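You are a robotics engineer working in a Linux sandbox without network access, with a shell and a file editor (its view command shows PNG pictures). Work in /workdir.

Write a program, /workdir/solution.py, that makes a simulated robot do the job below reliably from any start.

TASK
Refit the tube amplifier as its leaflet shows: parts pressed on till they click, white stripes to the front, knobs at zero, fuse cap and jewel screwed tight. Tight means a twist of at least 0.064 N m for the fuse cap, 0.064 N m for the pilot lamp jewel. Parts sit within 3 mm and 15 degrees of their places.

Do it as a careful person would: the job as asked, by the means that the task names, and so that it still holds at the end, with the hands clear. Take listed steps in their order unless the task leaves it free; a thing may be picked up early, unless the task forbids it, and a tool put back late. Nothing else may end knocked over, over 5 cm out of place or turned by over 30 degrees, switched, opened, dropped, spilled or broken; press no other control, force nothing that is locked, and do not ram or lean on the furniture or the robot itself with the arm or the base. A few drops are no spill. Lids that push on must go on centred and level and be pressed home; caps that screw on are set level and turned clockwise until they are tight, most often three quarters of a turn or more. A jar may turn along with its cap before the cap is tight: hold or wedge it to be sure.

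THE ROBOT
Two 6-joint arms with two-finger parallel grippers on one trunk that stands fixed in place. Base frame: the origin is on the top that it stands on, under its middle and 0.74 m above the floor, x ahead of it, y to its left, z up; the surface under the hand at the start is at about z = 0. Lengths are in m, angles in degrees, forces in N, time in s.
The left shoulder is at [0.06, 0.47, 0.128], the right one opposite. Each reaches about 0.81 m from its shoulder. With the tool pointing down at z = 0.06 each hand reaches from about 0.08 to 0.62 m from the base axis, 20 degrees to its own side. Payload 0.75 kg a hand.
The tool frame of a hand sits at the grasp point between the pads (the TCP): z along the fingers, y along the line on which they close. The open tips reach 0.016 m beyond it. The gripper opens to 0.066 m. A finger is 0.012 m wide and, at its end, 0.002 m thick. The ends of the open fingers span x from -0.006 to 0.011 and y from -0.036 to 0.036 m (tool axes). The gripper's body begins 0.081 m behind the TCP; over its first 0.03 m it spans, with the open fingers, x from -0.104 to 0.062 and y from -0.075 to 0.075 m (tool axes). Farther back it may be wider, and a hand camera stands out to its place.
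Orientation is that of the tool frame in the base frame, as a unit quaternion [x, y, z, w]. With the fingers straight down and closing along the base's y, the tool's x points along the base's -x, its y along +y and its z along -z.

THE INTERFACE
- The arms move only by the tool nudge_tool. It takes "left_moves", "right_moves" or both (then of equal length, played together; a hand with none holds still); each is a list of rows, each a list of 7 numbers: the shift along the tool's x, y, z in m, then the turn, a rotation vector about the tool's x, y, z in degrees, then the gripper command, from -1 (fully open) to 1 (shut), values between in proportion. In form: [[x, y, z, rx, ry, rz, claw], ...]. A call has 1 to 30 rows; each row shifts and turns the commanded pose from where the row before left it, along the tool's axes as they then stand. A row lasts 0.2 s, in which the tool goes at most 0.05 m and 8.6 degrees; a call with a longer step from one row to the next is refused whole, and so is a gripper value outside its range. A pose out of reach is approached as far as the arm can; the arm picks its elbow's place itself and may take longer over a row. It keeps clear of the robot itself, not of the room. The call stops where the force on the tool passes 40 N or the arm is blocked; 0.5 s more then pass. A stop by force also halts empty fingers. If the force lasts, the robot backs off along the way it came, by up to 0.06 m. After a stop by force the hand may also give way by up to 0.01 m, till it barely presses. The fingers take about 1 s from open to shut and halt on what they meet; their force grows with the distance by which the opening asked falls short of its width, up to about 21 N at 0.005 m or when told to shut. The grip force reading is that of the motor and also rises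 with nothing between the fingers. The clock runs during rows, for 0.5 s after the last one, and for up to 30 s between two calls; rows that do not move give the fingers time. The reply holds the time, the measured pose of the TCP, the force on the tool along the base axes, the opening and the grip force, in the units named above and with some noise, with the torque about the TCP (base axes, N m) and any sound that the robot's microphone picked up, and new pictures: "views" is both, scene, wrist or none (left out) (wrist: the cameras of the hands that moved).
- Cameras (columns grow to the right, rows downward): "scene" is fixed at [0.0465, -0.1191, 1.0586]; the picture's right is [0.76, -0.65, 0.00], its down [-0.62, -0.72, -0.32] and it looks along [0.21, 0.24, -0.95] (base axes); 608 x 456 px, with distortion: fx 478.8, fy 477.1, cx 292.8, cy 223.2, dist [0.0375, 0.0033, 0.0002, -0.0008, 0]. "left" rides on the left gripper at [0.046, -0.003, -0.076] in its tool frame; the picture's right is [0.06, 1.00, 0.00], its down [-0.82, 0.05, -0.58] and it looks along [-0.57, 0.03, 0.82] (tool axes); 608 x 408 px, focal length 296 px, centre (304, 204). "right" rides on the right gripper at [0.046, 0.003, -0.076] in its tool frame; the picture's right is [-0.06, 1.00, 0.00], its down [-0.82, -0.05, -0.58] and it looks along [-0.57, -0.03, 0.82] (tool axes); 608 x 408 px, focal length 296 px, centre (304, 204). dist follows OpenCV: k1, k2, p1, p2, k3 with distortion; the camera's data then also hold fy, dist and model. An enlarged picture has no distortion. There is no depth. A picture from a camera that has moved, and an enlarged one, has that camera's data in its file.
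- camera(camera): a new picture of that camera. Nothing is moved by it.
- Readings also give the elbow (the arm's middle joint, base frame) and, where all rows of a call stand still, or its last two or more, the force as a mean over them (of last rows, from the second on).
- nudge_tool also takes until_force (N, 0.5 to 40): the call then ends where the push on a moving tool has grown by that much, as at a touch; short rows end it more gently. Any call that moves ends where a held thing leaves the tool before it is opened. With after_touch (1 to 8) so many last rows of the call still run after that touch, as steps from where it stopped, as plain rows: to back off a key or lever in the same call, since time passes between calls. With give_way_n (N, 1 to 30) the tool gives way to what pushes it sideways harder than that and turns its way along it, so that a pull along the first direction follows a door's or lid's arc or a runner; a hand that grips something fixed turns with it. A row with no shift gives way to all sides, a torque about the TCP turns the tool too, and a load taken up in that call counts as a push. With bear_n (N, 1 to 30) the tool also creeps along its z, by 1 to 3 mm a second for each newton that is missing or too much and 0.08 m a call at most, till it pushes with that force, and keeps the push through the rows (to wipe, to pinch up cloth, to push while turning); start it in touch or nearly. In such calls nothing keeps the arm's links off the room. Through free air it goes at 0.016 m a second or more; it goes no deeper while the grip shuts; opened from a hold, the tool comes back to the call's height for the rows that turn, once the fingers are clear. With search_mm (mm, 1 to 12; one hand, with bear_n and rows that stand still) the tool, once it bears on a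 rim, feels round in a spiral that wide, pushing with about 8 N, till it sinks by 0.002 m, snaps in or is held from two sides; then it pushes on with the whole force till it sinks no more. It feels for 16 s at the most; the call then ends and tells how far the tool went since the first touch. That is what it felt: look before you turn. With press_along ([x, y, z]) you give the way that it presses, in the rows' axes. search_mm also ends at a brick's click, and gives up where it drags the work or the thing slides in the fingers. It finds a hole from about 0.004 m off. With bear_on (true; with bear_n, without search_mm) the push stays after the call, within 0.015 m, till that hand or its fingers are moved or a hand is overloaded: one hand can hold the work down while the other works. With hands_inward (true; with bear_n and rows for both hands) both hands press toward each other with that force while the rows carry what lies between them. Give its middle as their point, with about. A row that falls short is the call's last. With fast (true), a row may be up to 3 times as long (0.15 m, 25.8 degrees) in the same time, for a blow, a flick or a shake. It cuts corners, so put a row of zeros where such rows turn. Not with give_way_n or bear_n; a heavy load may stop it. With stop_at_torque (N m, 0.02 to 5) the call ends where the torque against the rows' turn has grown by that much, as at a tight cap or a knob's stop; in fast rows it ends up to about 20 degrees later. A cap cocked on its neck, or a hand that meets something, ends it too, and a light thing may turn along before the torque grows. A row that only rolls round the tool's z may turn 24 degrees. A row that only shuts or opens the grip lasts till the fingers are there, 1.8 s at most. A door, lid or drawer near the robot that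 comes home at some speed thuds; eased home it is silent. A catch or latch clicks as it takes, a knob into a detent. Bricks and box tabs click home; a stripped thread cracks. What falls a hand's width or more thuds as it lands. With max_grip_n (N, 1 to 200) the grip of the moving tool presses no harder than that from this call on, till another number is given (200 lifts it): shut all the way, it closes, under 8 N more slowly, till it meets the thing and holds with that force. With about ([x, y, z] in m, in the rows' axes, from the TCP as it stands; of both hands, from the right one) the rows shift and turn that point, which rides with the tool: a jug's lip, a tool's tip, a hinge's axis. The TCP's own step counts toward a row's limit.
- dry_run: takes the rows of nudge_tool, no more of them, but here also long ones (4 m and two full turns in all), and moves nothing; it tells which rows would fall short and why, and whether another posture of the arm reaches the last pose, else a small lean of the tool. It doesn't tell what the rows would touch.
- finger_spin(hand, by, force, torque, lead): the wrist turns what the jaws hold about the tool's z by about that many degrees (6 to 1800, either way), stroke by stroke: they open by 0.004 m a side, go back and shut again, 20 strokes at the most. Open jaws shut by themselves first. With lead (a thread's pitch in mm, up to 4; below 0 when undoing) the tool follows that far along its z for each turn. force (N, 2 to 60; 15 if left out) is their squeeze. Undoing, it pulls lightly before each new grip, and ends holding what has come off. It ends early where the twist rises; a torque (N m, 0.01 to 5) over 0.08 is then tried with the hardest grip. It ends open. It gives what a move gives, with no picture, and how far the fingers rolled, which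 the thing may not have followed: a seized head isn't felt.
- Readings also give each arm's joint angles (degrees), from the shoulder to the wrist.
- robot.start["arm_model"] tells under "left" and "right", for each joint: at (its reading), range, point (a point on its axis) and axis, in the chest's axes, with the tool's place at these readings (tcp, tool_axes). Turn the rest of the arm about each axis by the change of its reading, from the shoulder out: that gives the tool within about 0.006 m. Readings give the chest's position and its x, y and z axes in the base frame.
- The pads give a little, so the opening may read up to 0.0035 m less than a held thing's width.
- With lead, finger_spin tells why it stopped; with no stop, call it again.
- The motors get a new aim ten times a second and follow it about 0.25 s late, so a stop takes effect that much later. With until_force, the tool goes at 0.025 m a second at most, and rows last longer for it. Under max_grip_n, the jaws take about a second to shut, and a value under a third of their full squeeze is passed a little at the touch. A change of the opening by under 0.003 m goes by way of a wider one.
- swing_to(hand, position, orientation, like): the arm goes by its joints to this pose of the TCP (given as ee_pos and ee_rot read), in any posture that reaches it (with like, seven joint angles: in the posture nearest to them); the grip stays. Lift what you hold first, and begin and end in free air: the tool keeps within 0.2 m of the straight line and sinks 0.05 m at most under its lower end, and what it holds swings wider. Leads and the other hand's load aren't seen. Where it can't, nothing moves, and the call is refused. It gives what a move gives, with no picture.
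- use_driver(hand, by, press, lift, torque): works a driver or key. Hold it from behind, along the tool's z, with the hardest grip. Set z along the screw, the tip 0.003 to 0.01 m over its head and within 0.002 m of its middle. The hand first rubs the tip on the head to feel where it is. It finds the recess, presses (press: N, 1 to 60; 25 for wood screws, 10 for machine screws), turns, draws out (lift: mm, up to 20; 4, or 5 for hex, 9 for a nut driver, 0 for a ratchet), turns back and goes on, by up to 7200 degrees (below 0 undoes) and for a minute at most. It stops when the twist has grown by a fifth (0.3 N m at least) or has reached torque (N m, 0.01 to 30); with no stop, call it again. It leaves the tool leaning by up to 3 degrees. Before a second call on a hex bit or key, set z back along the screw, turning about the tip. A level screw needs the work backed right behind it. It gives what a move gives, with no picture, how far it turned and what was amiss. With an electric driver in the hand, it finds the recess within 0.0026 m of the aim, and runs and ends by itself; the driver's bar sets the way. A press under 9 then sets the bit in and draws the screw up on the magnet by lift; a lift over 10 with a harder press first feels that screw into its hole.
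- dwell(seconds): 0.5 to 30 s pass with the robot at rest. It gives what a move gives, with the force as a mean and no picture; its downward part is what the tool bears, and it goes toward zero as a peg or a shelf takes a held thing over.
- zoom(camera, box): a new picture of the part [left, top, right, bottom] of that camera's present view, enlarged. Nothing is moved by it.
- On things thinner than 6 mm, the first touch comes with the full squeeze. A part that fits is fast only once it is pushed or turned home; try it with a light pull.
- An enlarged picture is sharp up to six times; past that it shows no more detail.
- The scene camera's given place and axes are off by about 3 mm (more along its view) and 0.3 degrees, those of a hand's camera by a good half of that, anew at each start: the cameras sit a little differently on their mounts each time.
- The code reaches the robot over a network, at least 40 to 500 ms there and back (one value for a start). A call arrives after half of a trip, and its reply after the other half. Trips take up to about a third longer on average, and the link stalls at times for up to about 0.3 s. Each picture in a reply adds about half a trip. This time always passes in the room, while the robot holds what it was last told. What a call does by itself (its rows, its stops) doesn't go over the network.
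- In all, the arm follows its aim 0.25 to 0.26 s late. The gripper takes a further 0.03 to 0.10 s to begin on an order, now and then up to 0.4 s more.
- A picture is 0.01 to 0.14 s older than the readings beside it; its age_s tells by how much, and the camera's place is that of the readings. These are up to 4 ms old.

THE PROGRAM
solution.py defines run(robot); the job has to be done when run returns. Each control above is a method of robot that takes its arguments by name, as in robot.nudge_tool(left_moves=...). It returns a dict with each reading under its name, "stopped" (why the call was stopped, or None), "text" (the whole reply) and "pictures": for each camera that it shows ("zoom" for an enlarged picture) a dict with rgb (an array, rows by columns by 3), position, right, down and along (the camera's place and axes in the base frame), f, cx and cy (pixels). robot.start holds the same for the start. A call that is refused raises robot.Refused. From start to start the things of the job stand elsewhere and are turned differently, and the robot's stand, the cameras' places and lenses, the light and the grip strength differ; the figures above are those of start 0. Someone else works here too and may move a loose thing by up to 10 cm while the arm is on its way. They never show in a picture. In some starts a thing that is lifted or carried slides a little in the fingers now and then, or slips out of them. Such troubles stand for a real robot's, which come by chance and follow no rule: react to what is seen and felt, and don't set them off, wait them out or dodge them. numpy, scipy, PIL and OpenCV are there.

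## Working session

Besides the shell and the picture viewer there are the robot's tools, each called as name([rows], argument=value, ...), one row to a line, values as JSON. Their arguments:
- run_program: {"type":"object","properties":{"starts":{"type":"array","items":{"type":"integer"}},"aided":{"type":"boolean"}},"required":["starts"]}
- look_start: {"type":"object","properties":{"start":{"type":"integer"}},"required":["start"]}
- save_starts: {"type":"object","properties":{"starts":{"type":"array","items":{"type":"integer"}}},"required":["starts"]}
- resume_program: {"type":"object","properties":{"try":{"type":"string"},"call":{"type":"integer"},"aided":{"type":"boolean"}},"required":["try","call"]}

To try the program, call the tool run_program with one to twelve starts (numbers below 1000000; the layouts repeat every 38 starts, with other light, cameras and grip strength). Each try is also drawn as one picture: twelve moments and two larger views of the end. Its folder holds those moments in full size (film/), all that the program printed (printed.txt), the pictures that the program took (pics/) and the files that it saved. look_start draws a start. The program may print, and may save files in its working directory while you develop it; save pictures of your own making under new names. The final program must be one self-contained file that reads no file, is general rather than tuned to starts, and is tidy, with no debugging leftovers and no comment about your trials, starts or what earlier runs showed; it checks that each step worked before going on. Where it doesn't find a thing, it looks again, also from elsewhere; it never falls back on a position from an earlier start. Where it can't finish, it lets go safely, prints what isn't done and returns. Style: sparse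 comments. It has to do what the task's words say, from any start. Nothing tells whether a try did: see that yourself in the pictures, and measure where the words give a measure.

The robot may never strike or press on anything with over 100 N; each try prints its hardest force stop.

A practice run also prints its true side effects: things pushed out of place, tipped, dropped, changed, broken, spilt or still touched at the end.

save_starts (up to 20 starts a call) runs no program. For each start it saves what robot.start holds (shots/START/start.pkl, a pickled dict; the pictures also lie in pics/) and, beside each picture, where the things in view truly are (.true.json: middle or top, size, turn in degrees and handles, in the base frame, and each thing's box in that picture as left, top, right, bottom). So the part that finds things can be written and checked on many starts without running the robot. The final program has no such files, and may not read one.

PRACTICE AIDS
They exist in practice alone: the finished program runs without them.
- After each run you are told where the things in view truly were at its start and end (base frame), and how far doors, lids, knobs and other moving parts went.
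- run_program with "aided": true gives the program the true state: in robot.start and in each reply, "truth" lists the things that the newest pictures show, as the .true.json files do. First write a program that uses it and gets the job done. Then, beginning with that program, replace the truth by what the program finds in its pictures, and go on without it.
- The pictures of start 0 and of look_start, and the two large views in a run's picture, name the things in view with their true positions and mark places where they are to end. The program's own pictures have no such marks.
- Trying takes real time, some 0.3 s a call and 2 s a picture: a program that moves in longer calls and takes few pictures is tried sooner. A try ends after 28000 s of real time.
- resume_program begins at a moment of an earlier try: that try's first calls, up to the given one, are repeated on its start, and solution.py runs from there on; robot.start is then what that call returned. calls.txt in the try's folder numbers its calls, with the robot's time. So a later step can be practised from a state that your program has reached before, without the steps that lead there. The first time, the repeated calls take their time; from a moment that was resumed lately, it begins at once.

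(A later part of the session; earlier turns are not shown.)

```bash
cd /workdir && cat src/b_spot.py src/d_cell.py
```

```text
# ---------------------------------------------------------------- searching the bench

CELL, PLAN = .0015, (500, 760)
TO_BENCH = np.array([[0, -CELL, .75], [-CELL, 0, .64], [0, 0, 1]])
CELLS = np.stack(np.meshgrid(.75 - CELL * np.arange(PLAN[0]), .64 - CELL * np.arange(PLAN[1]), indexing='ij'), -1).astype(np.float32)
# Seen from above: height (mm) of a part's rings, their radii and how the colour inside differs from that outside.
RINGS = dict(knob=(19, [(10.3, (.25, .42, .55))]), cap=(27, [(11.7, (-1.1, -.85, -.45))]),
             shield=(63.3, [(14, (-.5, 0, .7)), (5, (-1, -1, -1))]), capacitor=(77, [(17, (-.5, 0, .7)), (6, (-1, -1, -1))]))
# Height (mm), radius and colour of the parts that show as a patch.
PATCHES = dict(bulb=(7, 4.5, 'brass'), jewel=(22, 8, 'red'), cap=(20, 9, 'black'))
# Ranges of brightness, warmth and greenness against the bench's.
HUES = np.array([[1 / 3, 1 / 3, 1 / 3], [1, 0, -1], [-.6, 1, -.4]])
COLOURS = dict(bench=[(-.9, .5), (-.13, .17), (-.03, .03)], rack=[(-1., .1), (-.15, .25), (-.12, -.033)],
               brass=[(-1.5, .6), (-.1, 2), (.035, .3)], red=[(-2, .5), (.1, 3), (-2, -.2)],
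               black=[(-4, -.6), (-.8, 0), (-.1, .1)], paper=[(-.45, 1), (-.7, -.2), (-.07, .05)])


def cell_of(points):
    return (np.array([.64, .75]) - np.asarray(points)[..., 1::-1]) / CELL


def paint(plan, points, value):
    """Fill the hull of these points."""
    return cv2.fillConvexPoly(plan, cv2.convexHull(np.int32(np.round(cell_of(points) * 8))), value, shift=3)


def from_above(view, image, height, scale=1, nearest=False):
    """The picture as it falls on a level plane."""
    H = view.K @ inv(view.T)[:3] @ np.array([[1, 0, 0], [0, 1, 0], [0, 0, height], [0, 0, 1]]) @ TO_BENCH
    return cv2.warpPerspective(image, np.diag([1 / scale, 1 / scale, 1]) @ H, PLAN[::-1],
                               flags=cv2.WARP_INVERSE_MAP | (cv2.INTER_NEAREST if nearest else cv2.INTER_LINEAR))


def sharpness(view, height):
    """How well a view shows each cell of a level plane, from 0 to 1."""
    eye = view.T[:3, 3].astype(np.float32)
    square = ((CELLS - eye[:2]) ** 2).sum(-1) + (eye[2] - height) ** 2
    pixel = square / (eye[2] - height) / view.K[0, 0]
    ahead = (CELLS - eye[:2]) @ view.T[:2, 2] + (height - eye[2]) * view.T[2, 2] > 0
    shown = cv2.erode(from_above(view, view.open, height, 4, True), np.ones((9, 9)))
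    for block in view.blocks:
        if block[:, 2].max() > height:
            rays = np.c_[block[:, :2], np.maximum(block[:, 2], height)] - eye
            paint(shown, eye + rays * (height - eye[2]) / rays[:, 2:], 0)
    return (shown * ahead / (1 + (pixel / .0014) ** 2)).astype(np.float32)


def ring_kernel(radius):
    n = int(radius / CELL) + 3
    y, x = np.mgrid[-n:n + 1, -n:n + 1].astype(np.float32)
    r = np.hypot(x, y) + 1e-6
    w = np.exp(-.5 * ((r - radius / CELL) / .7) ** 2)
    return -x / r * w / w.sum(), -y / r * w / w.sum()


def ring_map(views, height, rings):
    total, weights = np.zeros(PLAN, np.float32), np.full(PLAN, .4, np.float32)
    for view in views:
        weight, response = sharpness(view, height / 1000), 0
        for radius, colour in rings:
            flat = from_above(view, cv2.transform(view.layer(0), unit(np.array([colour], float))), height / 1000)
            gx, gy = cv2.Sobel(flat, -1, 1, 0), cv2.Sobel(flat, -1, 0, 1)
            size = cv2.magnitude(gx, gy) + .3
            kx, ky = ring_kernel(radius / 1000)
            response = response + (cv2.filter2D(gx / size, -1, kx) + cv2.filter2D(gy / size, -1, ky)) / len(rings)
        total += weight * cv2.dilate(np.maximum(response, 0), np.ones((3, 3))) ** 2
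        weights += weight
    return np.sqrt(cv2.GaussianBlur(total / weights, (0, 0), .8).clip(0))


def peaks(score, count, apart=.015):
    score, found = score.copy(), []
    for _ in range(count):
        _, best, _, (j, i) = cv2.minMaxLoc(score)
        found.append((best, CELLS[i, j].astype(float)))
        cv2.circle(score, (j, i), int(apart / CELL), -1, -1)
    return found


def bench_hue(views):
    hues = np.concatenate([cv2.transform(v.layer(0)[::8, ::8], HUES).reshape(-1, 3) for v in views])
    return np.median(hues[(hues[:, 1] > .28) & (hues[:, 1] < .7) & (np.abs(hues[:, 2] - .015) < .04)], axis=0)


def coloured(view, name):
    low, high = np.array(COLOURS[name]).T + view.wood
    return cv2.inRange(cv2.transform(view.layer(0), HUES), low, high)


def colour_map(views, name, height):
    """The share of the views that show this colour in each cell of a level plane."""
    total, weights = np.zeros(PLAN, np.float32), np.full(PLAN, .1, np.float32)
    for view in views:
        weight = sharpness(view, height)
        total += weight * from_above(view, coloured(view, name), height) / 255
        weights += weight
    return total / weights


def bare_bench(views, heights):
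    """For each height, the cells through which some view shows the bench."""
    bare = np.zeros((len(heights), *PLAN), bool)
    for view in views:
        wood = cv2.morphologyEx(coloured(view, 'bench'), cv2.MORPH_CLOSE, np.ones((2, 2)))
        wood = cv2.erode(cv2.morphologyEx(wood, cv2.MORPH_OPEN, np.ones((9, 9))), np.ones((3, 3)))
        for k, height in enumerate(heights):
            bare[k] |= (from_above(view, wood, height) > 200) & (sharpness(view, height) > .1)
    return bare


def mean_within(image, outer, inner=0):
    n = int(outer / CELL) + 1
    r = np.hypot(*np.mgrid[-n:n + 1, -n:n + 1]) * CELL
    kernel = ((r <= outer) & (r >= inner)).astype(np.float32)
    return cv2.filter2D(image.astype(np.float32), -1, kernel / kernel.sum())


def patch_map(views, height, radius, colour):
    share, radius = colour_map(views, colour, height / 1000), radius / 1000
    return mean_within(share, radius) - 2 * mean_within(share, 2 * radius + .012, 2 * radius + .004)


RACK = np.array([.108, .08, .02])
RACK_HOLES = dict(power=[(.081, .0533, .006), (.027, -.0533, .006)], rectifier=[(.081, -.0533, .006)],
                  preamp=[(.027, 0, .013), (-.027, .0533, .013), (-.027, -.0533, .013)], fuse=[(-.081, -.0533, .004)])


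def find_rack(views):
    share, best = colour_map(views, 'rack', RACK[2]), (-1, None)
    offsets = np.stack(np.mgrid[-100:101, -100:101], -1) * -CELL
    for step, count in ((4, 12), (.5, 5)):
        middle = 0 if best[1] is None else np.arctan2(best[1][1, 0], best[1][0, 0])
        for yaw in middle + rad(step) * np.arange(-count, count + 1):
            outside = (np.abs(offsets @ rz(yaw)[:2, :2]) - RACK[:2]).max(-1)
            kernel = np.clip(-outside / CELL, -1, 1) * (np.abs(outside) < .014)
            _, score, _, (j, i) = cv2.minMaxLoc(cv2.filter2D(share, -1, (kernel / kernel.clip(0).sum()).astype(np.float32)))
            if score > best[0]:
                best = score, pose(rz(yaw), [*CELLS[i, j], 0])
    return best[1]


def best_views(views, point, count):
    def clear(view):
        way = view.T[:3, 3] - point
        for block in view.blocks:
            X = point + way * np.linspace(.01, .5, 40)[:, None]
            hull = cv2.convexHull(np.float32(block[:, :2]))
            if any(cv2.pointPolygonTest(hull, x[:2], False) > 0 for x in X[X[:, 2] < block[:, 2].max()]):
                return False
        return view.shows(view.project(point + .012 * np.r_[np.eye(3), -np.eye(3)])).all()

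    return sorted(filter(clear, views), key=lambda v: norm(v.T[:3, 3] - point) ** 2 / v.T[2, 3] / v.K[0, 0])[:count]

PARKED, AWAY = rad([10, -30, 110, 0, 85, 10]), rad([-50, -45, 105, 0, 85, 0])
# Yaw and pitch of the hand, distance and slant of its camera, and the point of the deck that it looks at.
POSTURES = [(0, 10, .3, 25, 0, 0), (-60, 20, .24, 25, 0, .04), (-100, -5, .24, 20, -.03, .06), (-50, -20, .22, 5, -.03, .06),
            (20, 25, .24, 40, -.02, .04), (-30, 45, .26, 60, -.02, .02), (-70, 5, .19, 15, -.04, .09), (10, -5, .19, 10, -.05, .09)]
LANES = (.38, .17), (-.28, -.07)


class Cell:
    """Both arms and the chassis, fitted to the pictures of its print."""

    def __init__(self, robot):
        self.robot, self.print = robot, Print()
        self.arms = [Arm(robot, 'left'), Arm(robot, 'right')]
        self.chassis, self.sightings, self.surveys = None, [], 0

    def sight(self, arm, view, rough=False):
        guesses = self.print.search(view) if self.chassis is None else [self.chassis]
        if rough and self.chassis is not None:
            guesses = guesses + self.print.search(view)
        for C in guesses:
            found = self.print.locate(view, inv(C) @ view.T, rough)
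            if found:
                T, cov, _ = found
                whiten = np.linalg.cholesky(inv(4 * cov + np.diag(np.repeat([.001, .0003], 3) ** 2))).T
                self.sightings.append((arm, view.q, T, whiten))
                if self.chassis is None:
                    C = view.T @ inv(T)
                    self.chassis = pose(rz(np.arctan2(C[1, 0], C[0, 0])), [*C[:2, 3], DECK])
                return T

    def calibrate(self):
        spread = np.r_[1, 1, 1, SPREAD, SPREAD]
        C = self.chassis
        x = np.r_[C[:2, 3], np.arctan2(C[1, 0], C[0, 0]), self.arms[0].errors, self.arms[1].errors]
        n = len(SPREAD)
        for _ in range(3):
            A, b = np.diag(spread ** -2), x / spread ** 2
            for arm, q, T, whiten in self.sightings:
                k = np.r_[0:3, 3 + n * self.arms.index(arm) + np.arange(n)]
                r, J = jacobian(lambda y: whiten @ gap(
                    inv(pose(rz(y[2]), [*y[:2], DECK])) @ arm.tool(q, y[3:]) @ arm.eye(y[3:]), T), x[k])
                w = 1 / (1 + r @ r / 25) if _ else 1
                A[np.ix_(k, k)] += w * J.T @ J
                b[k] += w * J.T @ r
            x = x - np.linalg.solve(A, b)
        self.chassis = pose(rz(x[2]), [*x[:2], DECK])
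        self.arms[0].errors, self.arms[1].errors = x[3:3 + n], x[3 + n:]
        self.cov = inv(A)

    def learn(self):
        """Views of the chassis from many postures, by which the arms are calibrated."""
        views = []
        for arm in self.arms:
            arm.follow([PARKED])
        for arm in self.arms:
            for yaw, pitch, distance, slant, x, y in POSTURES:
                target = apply(pose(p=[.35, .03, DECK]) if self.chassis is None else self.chassis, [x, -arm.sign * y, 0])
                yaw = rad(-arm.sign * yaw)
                R = downward(yaw, rad(pitch))
                p = target - distance * rz(yaw) @ [np.sin(rad(slant)), 0, -np.cos(rad(slant))] - R @ arm.mount[:3, 3]
                p[2] = max(p[2], .17)
                inward = unit((shoulder(arm.sign) - p) * [1, 1, 0])
                q = first(arm.joints(pose(R, p + k * .01 * inward)) for k in range(30))
                if q is not None:
                    arm.follow([q], rest=4)
                    views.append((arm, arm.look()))
                    if self.sight(*views[-1], True) is not None:
                        self.calibrate()
            arm.follow([PARKED])
        return views

    def survey(self):
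        """Views of the whole bench from both hands and from the fixed camera, from other places each time."""
        taken, odd = self.learn() if self.chassis is None else [], self.surveys % 2
        self.surveys += 1
        for arm, lanes in zip(self.arms, LANES):
            for j, y in enumerate(lanes):
                for x in (.13, .22, .31, .4, .5, .6)[::1 - 2 * j]:
                    q = arm.vantage(np.array([x + .03 * odd, y, 0]), rad(25 * (j ^ odd)) * arm.sign)
                    if q is not None:
                        arm.follow([q], rest=3)
                        taken.append((arm, arm.look()))
                        self.sight(*taken[-1])
            arm.follow([AWAY])
        self.calibrate()
        for arm, view in taken:
            view.T = arm.tool(view.q) @ arm.eye()
        cameras = [[view for owner, view in taken if owner is arm] for arm in self.arms] + [self.overview()]
        for views in filter(None, cameras):
            wood = bench_hue(views)
            for view in views:
                view.wood = wood
        return sum(cameras, [])

    def overview(self):
        """Enlarged pictures from the fixed camera, placed by the print on the deck."""
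        def tile(points):
            pic = enlarge(self.robot, 'scene', reported(self.robot.start['pictures']['scene']), points, 0)
            return View(pic, reported(pic))

        deck = tile(apply(self.chassis, corners([-.095, -.15, 0], [.095, .15, 0])))
        found = first(self.print.locate(deck, inv(self.chassis) @ deck.T, rough, [.006, .004]) for rough in (False, True))
        if found is None:
            return []
        mend = self.chassis @ found[0] @ inv(deck.T)
        views = [deck] + [tile(corners([x, y, 0], [x + .21, y + .31, .05])) for x in (.06, .27, .48) for y in (-.38, -.07, .24)]
        for view in views:
            view.T = mend @ view.T
            for arm in self.arms:
                for hull in arm_hulls(arm.sign, arm.q):
                    view.cover(hull)
        return views

    def closeup(self, points):
        """An enlarged picture of these points from high above, or None."""
        middle = points.mean(0)
        arm = self.arms[int(middle[1] < 0)]
        q = arm.vantage(middle, 0)
        if q is not None:
            arm.follow([q], rest=4)
            view = arm.zoom(points)
            arm.follow([AWAY])
            return view

    def offset(self, arm):
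        """How far the chassis, as this hand now sees it, lies from where it is reckoned; None if the print is not seen."""
        view = arm.look()
        T = self.sight(arm, view)
        return None if T is None else view.T @ inv(self.chassis @ T)
```

```bash
cd /workdir && cat src/e_bench.py src/f_plan.py src/z_dev.py
```

```text
# ---------------------------------------------------------------- what stands where

Kind = namedtuple('Kind', 'hold depth width rim seat places spin')
PREAMPS = [(-2.05, 10.17), (-57, 10.15), (-112, 10.17)]
# Height of the hold and its depth beyond the TCP, width there, heights of the socket's rim and of the seated foot.
KINDS = dict(
    power=Kind(.072, .007, .0294, .0157, .0025, [(-52, -55.8), (-112, -55.8)], 180),
    rectifier=Kind(.054, .005, .038, .0157, .0025, [(7.95, -55.8)], 180),
    capacitor=Kind(.053, .007, .0348, .0157, .0025, [(115.77, 12.12), (57.9, 12.15)], 180),
    preamp=Kind(.036, .007, .0218, .010, .0024, PREAMPS, None),
    shield=Kind(.045, .007, .0281, .0595, .002, PREAMPS, None),
    bulb=Kind(.020, .0105, .0124, .010, 0, [(82.85, 68.1)], None),
    fuse=Kind(.027, .011, .0064, .020, .001, [(124.8, 68.1)], None),
    jewel=Kind(.012, .010, .0236, .028, .004, [(82.85, 68.1)], None),
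    cap=Kind(.018, .008, .0235, .033, .0115, [(124.8, 68.1)], None),
    knob=Kind(.013, .009, .0206, .0147, .004, [(u + .2, 66.1) for u in DIALS], 135))
SOCKETS = dict(power=(.018, .0157), rectifier=(.018, .0157), capacitor=(.018, .0157), preamp=(.013, .0167),
               bulb=(.0105, .010), fuse=(.011, .02), knob=(.004, .0147))
BLOCKS = [corners(on_deck(-148, -93, -56), on_deck(148, 93, 0)), corners(on_deck(58, -88, 0), on_deck(140, -26, 64))]
CIRCLE = np.c_[np.cos(np.arange(20) * np.pi / 10), np.sin(np.arange(20) * np.pi / 10), np.zeros(20)]
# Height and half length of what shows best of a part that is mostly clear glass.
CORES = dict(bulb=(.006, .006), fuse=(.003, .004), preamp=(.032, .018))
SLIDE = np.c_[np.zeros((3, 3)), np.eye(3)]
SURE = .55
MARGINS, DREAD = np.array([0, .0015, .003, .0045, .006, .009, .0135, .021]), np.array([30, 15, 8, 4, 2, 1, .5, .2])


class Part:
    """Its pose has z along its axis from the foot, and x toward its stripe or pointer."""

    def __init__(self, kind, P, score=1.):
        self.kind, self.pose, self.score = kind, P, score
        self.shape, self.spec = SHAPES[kind], KINDS[kind]
        self.place, self.hole, self.grip, self.width = None, None, None, 0.

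    @property
    def lying(self):
        return bool(self.pose[2, 2] < .7)

    @property
    def middle(self):
        return apply(self.pose, UP * self.shape.height / 2)

    @property
    def core(self):
        return apply(self.pose, UP * CORES[self.kind][0]) if self.kind in CORES else self.middle

    def freedom(self, across, up):
        """The twists by which its pose may be off."""
        return [*SLIDE[:2] * across] + [SLIDE[2] * up] * (up > 0) + [about(UP, self.core - self.pose[:3, 3], .15)] * self.lying

    def hull(self, margin=0.):
        ring = CIRCLE * (self.shape.radius + margin)
        return np.r_[ring - UP * margin, ring + UP * (self.shape.height + margin)]

    def distance(self, points):
        X, half = apply(inv(self.pose), points), self.shape.height / 2
        return np.hypot((norm(X[:, :2], axis=1) - self.shape.radius).clip(0), (np.abs(X[:, 2] - half) - half).clip(0)).min()


def postures(kind, spot):
    """The part standing on this spot, and lying there in every direction."""
    standing = Part(kind, pose(p=[*spot, 0]))
    foot = pose(p=-UP * standing.core[2])
    return [standing] + [Part(kind, pose(rz(a) @ ry(np.pi / 2), [*spot, standing.shape.radius]) @ foot) for a in rad(np.arange(0, 360, 20))]


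class Relief:
    """Heights over the bench, grown by several margins."""

    def __init__(self, heights):
        self.layers = np.stack([cv2.dilate(heights, cv2.getStructuringElement(cv2.MORPH_ELLIPSE, (2 * round(m / CELL) + 1,) * 2))
                                + np.float32(m / 3) for m in MARGINS], -1)

    def under(self, points):
        j, i = np.rint(cell_of(points)).astype(int).T
        return self.layers[i.clip(0, PLAN[0] - 1), j.clip(0, PLAN[1] - 1)]

    def danger(self, points):
        depth = (self.under(points) - points[:, 2:]).max(0)
        return DREAD @ np.clip(depth / .002, 0, 1) + 1000 * max(depth[0], 0)


def raise_to(plan, points):
    np.maximum(plan, paint(np.zeros_like(plan), points, float(points[:, 2].max())), out=plan)


class Bench:
    """The rack, the parts and whatever else stands about."""

    def __init__(self):
        self.chassis, self.rack = None, None
        self.parts, self.emptied, self.mistaken = [], [], []
        self.clutter = np.zeros(PLAN, np.float32)

    def seat(self, kind, k):
        spec = KINDS[kind]
        return self.chassis @ pose(rz(rad(spec.spin or 0)), on_deck(*spec.places[k], 1000 * spec.seat))

    def blocks(self):
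        return [apply(self.chassis, b) for b in BLOCKS]

    def rack_block(self, margin=0.):
        return apply(self.rack, corners([-RACK[0] - margin, -RACK[1] - margin, 0], RACK + [margin, margin, 0]))

    def relief(self, *skipped):
        plan = self.clutter.copy()
        for block in self.blocks() + [self.rack_block(), CIRCLE * .045 + UP]:
            raise_to(plan, block)
        for kind, (radius, height) in SOCKETS.items():
            for u, v in KINDS[kind].places:
                raise_to(plan, apply(self.chassis, on_deck(u, v, 1000 * height) + radius * CIRCLE))
        for part in self.parts:
            if part not in skipped and part.grip is None:
                raise_to(plan, apply(part.pose, part.hull()))
        return Relief(plan)

    def loose(self, kind):
        return [p for p in self.parts if p.kind == kind and p.place is None]

    def seated(self, kind, k):
        """The parts that are in the socket for this one."""
        return [p for p in self.parts if p.place == k and p.spec.places == KINDS[kind].places]

    def missing(self, kind):
        return len(KINDS[kind].places) - sum(p.kind == kind for p in self.parts)

    def map_clutter(self, views):
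        heights = np.arange(0, .125, .015)
        bare = bare_bench(views, heights)
        plan = np.where(bare.any(0), heights[bare.argmax(0)], .125).astype(np.float32)
        plan = cv2.dilate(plan * cv2.morphologyEx(np.uint8(plan > 0), cv2.MORPH_OPEN, np.ones((4, 4))), np.ones((7, 7)))
        paint(plan, apply(self.chassis, corners(on_deck(-170, -120), on_deck(170, 115))), 0)
        paint(plan, self.rack_block(.02), 0)
        boards = self.boards(views, bare[0])
        self.clutter = np.where(cv2.dilate(boards, np.ones((19, 21))) > 0, boards, plan)
        return bare[0]

    @staticmethod
    def boards(views, bare):
        """Heights of the leaflets, which lean back from a pale edge that has no bench behind it."""
        x, y, heights = CELLS[..., 0], CELLS[0, :, 1], np.zeros(PLAN, np.float32)
        paper = cv2.morphologyEx(np.uint8(colour_map(views, 'paper', .003) > .5), cv2.MORPH_OPEN, np.ones((3, 5))) > 0
        edge = np.where(paper & ~bare & (x > .49) & (x < .66), x, 1).min(0)
        runs, count = label(median_filter(bare[(x[:, 0] > .59) & (x[:, 0] < .62)].mean(0), 21) < .5)
        for k in range(1, count + 1):
            run = runs == k
            if (edge[run] < 1).sum() < 25:
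                continue
            slopes = np.linspace(-.12, .12, 49)[:, None]
            feet = edge[run] - slopes * y[run]
            votes = (np.abs(feet[:, ::4, None] - feet[:, None]) < .002).sum(-1) * (edge[run][::4] < 1)
            i, j = np.unravel_index(votes.argmax(), votes.shape)
            depth, along = x - slopes[i] * y - feet[i, 4 * j], y + slopes[i] * x
            foot = along[(np.abs(depth - .012) < .003) & ~bare & binary_dilation(run, iterations=14)]
            heights = np.maximum(heights, np.clip(2.9 * (depth + .003), 0, .3) * (along > foot.min() - .002) * (along < foot.max() + .002))
        return heights.astype(np.float32)

    def doubts(self, part):
        """How often a close look has not found such a part at this pose."""
        return sum(p.kind == part.kind and p.lying == part.lying and norm(p.middle - part.middle) < .015 for p in self.mistaken)

    def verify(self, views, part, bonus=0., count=5):
        """The part as the best views show it near its pose."""
        views, P = best_views(views, apply(part.pose, UP * part.shape.height * .7), count), part.pose
        fits = sorted((fit([v], part.shape, P, part.freedom(.003, 0), Edges=Silhouette) for v in views), key=lambda f: -f[1])[:3]
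        if not fits:
            return Part(part.kind, P, 0.)
        score = np.mean([s for _, s in fits]) + bonus - .12 * self.doubts(part) - .06 * part.lying
        return Part(part.kind, shifted(P, np.mean([gap(Q, P) for Q, _ in fits], 0)), score)

    def unclaimed(self, kind):
        free = paint(np.where(self.clutter > SHAPES[kind].height + .04, .6, 1).astype(np.float32), self.blocks()[0], 0)
        for part in self.parts:
            paint(free, apply(part.pose, part.hull(.002)), 0)
        return free

    def find_standing(self, views, kind, bare):
        free = self.unclaimed(kind)
        if kind != 'capacitor':
            free *= paint(np.clip(1.6 * mean_within(bare, .03, .02), 0, 1), self.rack_block(), 0)
        if kind in RINGS:
            free *= ring_map(views, *RINGS[kind])
        if kind in PATCHES:
            free *= patch_map(views, *PATCHES[kind]).clip(0)
        for strength, spot in peaks(free, self.missing(kind) + 2):
            racked = (np.abs(apply(inv(self.rack), [*spot, 0])) < RACK).all()
            part = self.verify(views, Part(kind, pose(p=[*spot, .006 * racked])), .3 * strength - .15)
            part.hole = tuple(spot) if racked else None
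            yield part

    def find_stray(self, views, kind, bare):
        """Try the part, standing and lying, on each unexplained patch of its size."""
        shape, thing = SHAPES[kind], ~bare * paint(self.unclaimed(kind), self.rack_block(.002), 0)
        half = np.hypot(CORES[kind][1] if kind in CORES else shape.height / 2, .7 * shape.radius)
        fill = mean_within(thing, .8 * shape.radius) + mean_within(thing, half) - 2 * mean_within(thing > 0, half + .014, half + .006)
        for strength, spot in peaks(fill / 1.6, self.missing(kind) + 5, .03):
            best = max((self.verify(views, part, count=2) for part in postures(kind, spot)), key=lambda p: p.score)
            yield self.verify(views, best, .3 * strength - .15)

    def wanted(self, part):
        return self.missing(part.kind) and all(p.distance(part.middle[None]) > .002 for p in self.parts)

    def adopt(self, found, least):
        for part in sorted(found, key=lambda p: -p.score):
            if part.score > least and self.wanted(part):
                self.parts.append(part)

    def scrutinize(self, found, closeup):
        """Settle these doubtful finds by an enlarged picture of each."""
        looked = []
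        for part in sorted(found, key=lambda p: -p.score)[:8]:
            if self.wanted(part) and all(norm(part.core - p.core) > .015 for p in looked):
                guesses = [part] if part.hole else postures(part.kind, part.core[:2])
                view = closeup(np.concatenate([apply(p.pose, p.hull(.008)) for p in guesses]))
                for guess in guesses:
                    guess.pose, guess.score = fit([view], guess.shape.plain, guess.pose, guess.freedom(.005, .001)) if view else (guess.pose, 0)
                looked.append(max(guesses, key=lambda p: p.score))
                dev_scrutiny(part, looked[-1], view)  #dev
                self.adopt(looked, .46)
        self.adopt(looked, .36)

    def take_stock(self, views, closeup):
        for view in views:
            view.blocks = self.blocks()
        self.rack = find_rack(views)
        bare = self.map_clutter(views)
        known = [self.verify(views, p, .05) for p in self.parts if p.place is None and p.hole is None]
        self.parts = [p for p in self.parts if p.place is not None]
        for kind, holes in RACK_HOLES.items():
            for hole in holes:
                part = Part(kind, self.rack @ pose(p=hole))
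                part.hole = hole
                if hole not in self.emptied and self.doubts(part) < 2:
                    self.parts.append(part)
        self.adopt(known, SURE)
        for kind in filter(self.missing, ('capacitor', 'shield', 'knob', 'jewel', 'cap', 'bulb')):
            known += self.find_standing(views, kind, bare)
            self.adopt(known, SURE + .2 * (kind == 'bulb'))
        for kind in filter(self.missing, KINDS):
            self.scrutinize([p for p in known if p.kind == kind and p.score > .3], closeup)
            if self.missing(kind):
                self.scrutinize(list(self.find_stray(views, kind, bare)), closeup)
        count, labels, stats, middles = cv2.connectedComponentsWithStats(np.uint8(self.clutter > 0))
        for k in range(1, count):
            if stats[k, 4] < 900 and min(norm(cell_of(p.middle) - middles[k]) for p in self.parts) < .042 / CELL:
                self.clutter[labels == k] = 0
        for part in self.parts:
            paint(self.clutter, apply(part.pose, part.hull(.008)), 0)
            if part.kind in MARKS and part.place is None and not part.lying:
                part.pose = part.pose @ pose(rz(find_mark(best_views(views, part.middle, 14), part.kind, part.pose)[0]))


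# ---------------------------------------------------------------- choosing how to hold a part

PITCHES, SPINS = rad([0, 8, -8, 16, -16, 24, -24, 32, -32, 40, -40, 48, -48, 56, 64]), rad(np.arange(0, 360, 10))
SCREWED = ('jewel', 'cap')
# The cost of standing a part on the bench on the way, and of fitting it with the hand leaning by 10 degrees.
DETOUR = dict(power=25, rectifier=25, capacitor=12, preamp=20, fuse=20, bulb=14, shield=5, jewel=5, cap=5, knob=4)
PINCHES = dict(shield=.054, capacitor=.066)
LEANING = dict(jewel=1e3, cap=1e3, knob=1, shield=1.2)
PRINTED = np.array([on_deck(u, v) for _, u, v, _ in WORDS] + [on_deck(u + d, 66 + e) for u in DIALS for d, e in ((-12, 6), (12, 6), (0, -13))])
Move = namedtuple('Move', 'cost part arm hold opening goal place')


def hold(spec, spin, pitch):
    """The tool's pose in the frame of a held part."""
    return pose(downward(spin, pitch), UP * spec.hold) @ pose(p=[-.002, 0, -spec.depth])


def above_bench(T):
    return moved(T, UP * max(0, .001 - apply(T, finger(0, 1)[:24])[:, 2].min()))


def strain(q):
    return (max(0, rad(42) - q[2]) / rad(10)) ** 2 + (q[3] / rad(45)) ** 2 + (max(0, abs(q[5]) - rad(150)) / rad(10)) ** 2 \
        + (max(0, q[4] - rad(115)) / rad(5)) ** 2


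def hold_costs(arm, relief, spec, P, opening, rise, chassis=None):
    """The cost of each pitch and spin of the hand on a part at this pose."""
    table, points = np.full((len(PITCHES), len(SPINS)), np.inf), hand_points(round(opening, 3))
    if norm(P[:2, 3] - shoulder(arm.sign)[:2]) > .76:
        return table
    for i, pitch in enumerate(PITCHES):
        for j, spin in enumerate(SPINS):
            T = above_bench(P @ hold(spec, spin, pitch))
            q = arm.joints(T) if abs(T[2, 1]) < .1 or P[2, 2] > .7 else None
            q = None if q is None else arm.joints(moved(T, UP * rise))
            if q is None:
                continue
            table[i, j] = strain(q) + relief.danger(apply(T, points))
            if chassis is not None:
                seen = apply(inv(moved(T, UP * (rise + .015)) @ arm.mount) @ chassis, PRINTED)
                u, v = (seen[:, :2] / np.maximum(seen[:, 2:], 1e-3)).T
                table[i, j] += .5 * max(0, 5 - ((np.abs(u) < .95) & (v < -.2) & (v > -.65)).sum())
    return table


def moves(bench, arms, parts, k, spec, room, whim):
    """The ways to bring one of these parts to its place k, or first to a spot on the bench."""
    kind, shape = parts[0].kind, parts[0].shape
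    seat, opening, free = bench.seat(kind, k), spec.width + room, spec.spin is None
    around = bench.relief(*bench.seated(kind, k))
    dislike = LEANING.get(kind, .8) * (PITCHES[:, None] / rad(10)) ** 2 + (kind == 'knob') * (np.arange(len(SPINS)) % 3 > 0)
    fitting = [hold_costs(arm, around, spec, seat, spec.width + .008, spec.rim - spec.seat + .014, bench.chassis) + dislike
               + whim * np.random.random((len(PITCHES), 1)) + whim * np.random.random(len(SPINS)) for arm in arms]
    if kind in SCREWED:
        for table in fitting:
            ways = [np.cumprod([np.roll(table[0], way * j) < table[0].min() + 4 for j in range(1, 6)], 0).sum(0) for way in (1, -1)]
            table[0] += 16 / (1 + ways[0] + ways[1])

    def join(a, b, free):
        """The cheapest hold for both tables: cost, pitch and the spin in each."""
        if free:
            i = (a.min(1) + b.min(1)).argmin()
            return a[i].min() + b[i].min(), PITCHES[i], SPINS[a[i].argmin()], SPINS[b[i].argmin()]
        i, j = np.unravel_index((a + b).argmin(), a.shape)
        return (a + b)[i, j], PITCHES[i], SPINS[j], SPINS[j]

    found, stops, slant = [], None, .1 * (PITCHES[:, None] / rad(10)) ** 2
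    for part in parts:
        relief = bench.relief(part)
        rise = .02 + (RACK[2] - part.pose[2, 3] if part.hole else 0) + max(shape.height - spec.hold, 0)
        taking = [hold_costs(arm, relief, spec, part.pose, opening, rise) + slant for arm in arms]
        for arm, a, b in zip(arms, taking, fitting):
            cost, pitch, spin, other = join(a, b, free)
            if free or not part.lying:
                found.append(Move(cost, part, arm, hold(spec, spin, pitch), opening, seat @ pose(rz(other - spin)), k))
        if found and min(m.cost for m in found) < DETOUR[kind] + min(table.min() for table in fitting):
            continue
        if stops is None:
            stops = []
            for P in spare_spots(bench):
                tables = [hold_costs(arm, around, spec, P, opening, .03 + shape.height - spec.hold) + slant for arm in arms]
                onward = [min(join(np.roll(a, -j, 1), b, free)[0] for a, b in zip(tables, fitting)) for j in range(len(SPINS))]
                stops.append((P, tables, onward))
        for P, tables, onward in stops:
            for arm, a, b in zip(arms, taking, tables):
                for j, later in enumerate(onward):
                    cost, pitch, spin, _ = join(a, np.roll(b, -j, 1), False)
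                    cost += DETOUR[kind] + (min(onward) if part.lying else later)
                    found.append(Move(cost, part, arm, hold(spec, spin, pitch), opening, P @ pose(rz(SPINS[j])), None))
    return found


def plan(bench, arms, parts, k, whim=0.):
    """The cheapest move; a part in a tight spot is pinched with the very tips."""
    spec, cheapest = parts[0].spec, lambda found: min(found, key=lambda m: m.cost)
    best = cheapest(moves(bench, arms, parts, k, spec, .012, whim))
    if best.cost > 50:
        pinch = spec._replace(hold=PINCHES.get(parts[0].kind, spec.hold), depth=.011)
        pinched = cheapest(moves(bench, arms, parts, k, pinch, .006, whim))
        best = pinched if pinched.cost + 15 < best.cost else best
    if best.cost > 200:
        raise Trouble('no hand can get at it')
    if best.place is None and not best.part.lying:
        relief, points = bench.relief(best.part), hand_points(round(best.opening, 3))
        holds = [pose(rz(rad(a))) @ best.hold for a in sorted(range(-6, 7), key=abs)]
        return best._replace(hold=min(holds, key=lambda H: relief.danger(apply(best.part.pose @ H, points))))
    return best


def pressing(bench, arms, part):
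    """The arm and the pose in which to press on top of a fitted part."""
    spec, relief = part.spec._replace(hold=part.shape.height, depth=.016), bench.relief(*bench.seated(part.kind, part.place))
    tables = np.array([hold_costs(arm, relief, spec, part.pose, .018, .03, bench.chassis) + (PITCHES[:, None] / rad(10)) ** 2 for arm in arms])
    n, i, j = np.unravel_index(tables.argmin(), tables.shape)
    return arms[n], part.pose @ hold(spec, SPINS[j], PITCHES[i])


def spare_spots(bench):
    """Clear spots on the bench: one for both arms and one near each."""
    layers = bench.relief().layers
    room = np.minimum(cv2.distanceTransform(np.uint8(layers[..., 0] < .002), cv2.DIST_L2, 5) * CELL, .065)
    spots = []
    for middle in ([.16, 0], [.18, .15], [.18, -.15]):
        _, _, _, (j, i) = cv2.minMaxLoc(room - .15 * norm(CELLS - middle, axis=-1))
        spots.append(pose(p=[*CELLS[i, j], 0]))
    return spots


import pickle, sys, os, time
np.set_printoptions(precision=2, suppress=True, linewidth=200)
MM = np.array([57.3, 57.3, 57.3, 1e3, 1e3, 1e3])
LOGF, TRACE, COUNT, CALLS = None, None, 0, 0
START = int(os.getcwd().split('start')[1]) if 'start' in os.getcwd() else -1
ONLY = {}
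def log(*a):
    global LOGF
    if LOGF is None: LOGF = open('dev.txt', 'w')
    print(*a, file=LOGF, flush=True)
    trace(log=' '.join(map(str, a)))
def trace(**k):
    global TRACE
    if TRACE is None: TRACE = open('trace.pkl', 'wb')
    pickle.dump(k, TRACE); TRACE.flush()
def pack(v):
    return dict(rgb=cv2.imencode('.jpg', v.rgb[..., ::-1], [cv2.IMWRITE_JPEG_QUALITY, 96])[1], K=v.K, T=v.T, q=v.q, open=np.packbits(v.open), wood=v.wood)
def keep(name, view, **k):
    global COUNT
    COUNT += 1
    pickle.dump(pack(view) | k, open('k%03d_%s.pkl' % (COUNT, name), 'wb'))
def note(a, aims):
    r = a.reply
    trace(side=a.side, t=r['t'], q=a.q, aims=np.float32(aims), width=a.width, force=a.force, torque=r[a.side + '_torque'], bias=a.bias, tool=a.tool(), claw=a.claw)
    extra = [l for l in r['text'].split('\n') if not l.startswith(('t:', 'left_', 'right_', 'chest', 'left j', 'right j', 'stopped')) and l.strip() and 'stops so far' not in l[:20]]
    if extra or r['stopped']: log('  !! t%.0f' % r['t'], (r['stopped'] or '')[:70], ' | '.join(extra)[:200])
def dev_views(job, views):
    global COUNT
    COUNT += 1; b = job.bench; c = job.cell
    pickle.dump(dict(chassis=b.chassis, views=[pack(v) for v in views], errors=[a.errors for a in c.arms], mounts=[a.mount for a in c.arms], emptied=b.emptied,
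                     parts=[p.__dict__ | dict(shape=None, spec=None) for p in b.parts]), open('k%03d_survey.pkl' % COUNT, 'wb'))
def dev_survey(job):
    b = job.bench
    log('SURVEY missing', [k for k in KINDS if b.missing(k)], 'scores', np.array([p.score for p in b.parts if p.score != 1 and p.place is None]), 'lying', [p.kind for p in b.parts if p.lying], 'cpu %.0f' % time.process_time())
    pickle.dump((b.chassis, b.rack, b.clutter.astype(np.float16), [p.__dict__ | dict(shape=None, spec=None) for p in b.parts], [a.errors for a in job.cell.arms]), open('k%03d_bench.pkl' % COUNT, 'wb'))
def dev_scrutiny(part, best, view):
    log('scrutiny', part.kind, part.core[:2] * 1000, 'was %.2f' % part.score, 'lying' * part.lying, 'now %.2f' % best.score, 'lying' * best.lying, (best.core - part.core)[:2] * 1000)
    if view: keep('scrut_' + part.kind, view, P=best.pose, P0=part.pose, kind=part.kind)
def dev_check(job, part):
    log('done', part.kind, 'loosened', job.loosened(), 't %.0f' % job.arm.reply['t'], 'cpu %.0f' % time.process_time())
def dev_trouble(job):
    if job.arm is not None: keep('trouble', job.arm.look())
def dev_text(reply):
    if 'heard' in reply['text']: log('  !! camera heard', reply['text'][:200])
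def dev_goal(a, q, free):
    trace(goal=q, free=free)
def dev_pitch(H):
    return deg(np.arcsin(-H[2, 0]))
def dev_wanted(job, kind, k):
    return START not in ONLY or kind in ONLY[START] or (kind, k) in ONLY[START]
def dev_end(job):
    log('END t %.0f' % max(a.reply['t'] for a in job.cell.arms), 'cpu %.0f' % time.process_time())
```

```bash
cd /workdir; cat tools/mk.sh; ls tools tmp | head -150; ls runs
```

```text
#!/bin/sh
cd /workdir; cat src/[a-z]*.py > tools/amp.py; cat tools/amp.py $1 > solution.py; python -c "import ast;ast.parse(open('solution.py').read())"
tmp:
a.png
a38.png
a39.png
a46.png
a47.png
b.png
ba.pkl
ba.py
bench1.pkl
bench114.pkl
bench115.pkl
bench116.pkl
bench117.pkl
bench118.pkl
bench119.pkl
bench120.pkl
bench121.pkl
bench122.pkl
bench123.pkl
bench124.pkl
bench125.pkl
bench13.pkl
bench16.pkl
bench23.pkl
bench38.pkl
bench39.pkl
bench40.pkl
bench41.pkl
bench42.pkl
bench43.pkl
bench44.pkl
bench45.pkl
bench46.pkl
bench47.pkl
bench48.pkl
bench49.pkl
c.png
circ.py
common.py
d.png
dev.txt
e.py
fk1.py
fk2.py
fr.py
g.png
k.py
loc1.pkl
loc1.py
m.py
m1.py
m2.py
mem.txt
mk1.py
mk2.py
mosaic0.png
mosaic1.png
nf.py
o.py
o1
o2
opt.py
pv.py
s1.py
s2.py
scene_0.png
scene_12.png
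scene_24.png
scene_36.png
sfm0.py
sfm1.pkl
sfm1.py
sfm2.py
t.py
t2.py
trace.pkl
v.py
v1.py
x.py

tools:
amp.py
base.py
dev.sh
grid.py
kv.py
layouts.py
mk.sh
mock.py
pr.py
prof.py
sheet.py
stats.py
sum.py
surv.py
sv.py
tr.py
vis.py
002_start1
004_start0
005_start0
006_start0
006_start15
007_start0
008_start15
009_start15
010_start15
011_start15
012_start15
013_start0
013_start15
014_start15
015_start15
016_start15
017_start15
018_start129
018_start167
018_start205
018_start53
018_start91
019_start91
020_start91
021_start91
022_start91
023_start91
024_start91
025_start1
025_start13
025_start16
025_start23
026_start38
026_start39
026_start40
026_start41
026_start42
026_start43
026_start44
026_start45
026_start46
026_start47
026_start48
026_start49
027_start76
027_start78
027_start79
027_start80
028_start76
029_start114
029_start115
029_start116
029_start117
029_start118
029_start119
029_start120
029_start121
029_start122
029_start123
029_start124
029_start125
030_start124
030_start126
030_start127
030_start128
030_start130
030_start131
030_start137
030_start143
030_start153
030_start158
030_start161
030_start163
```

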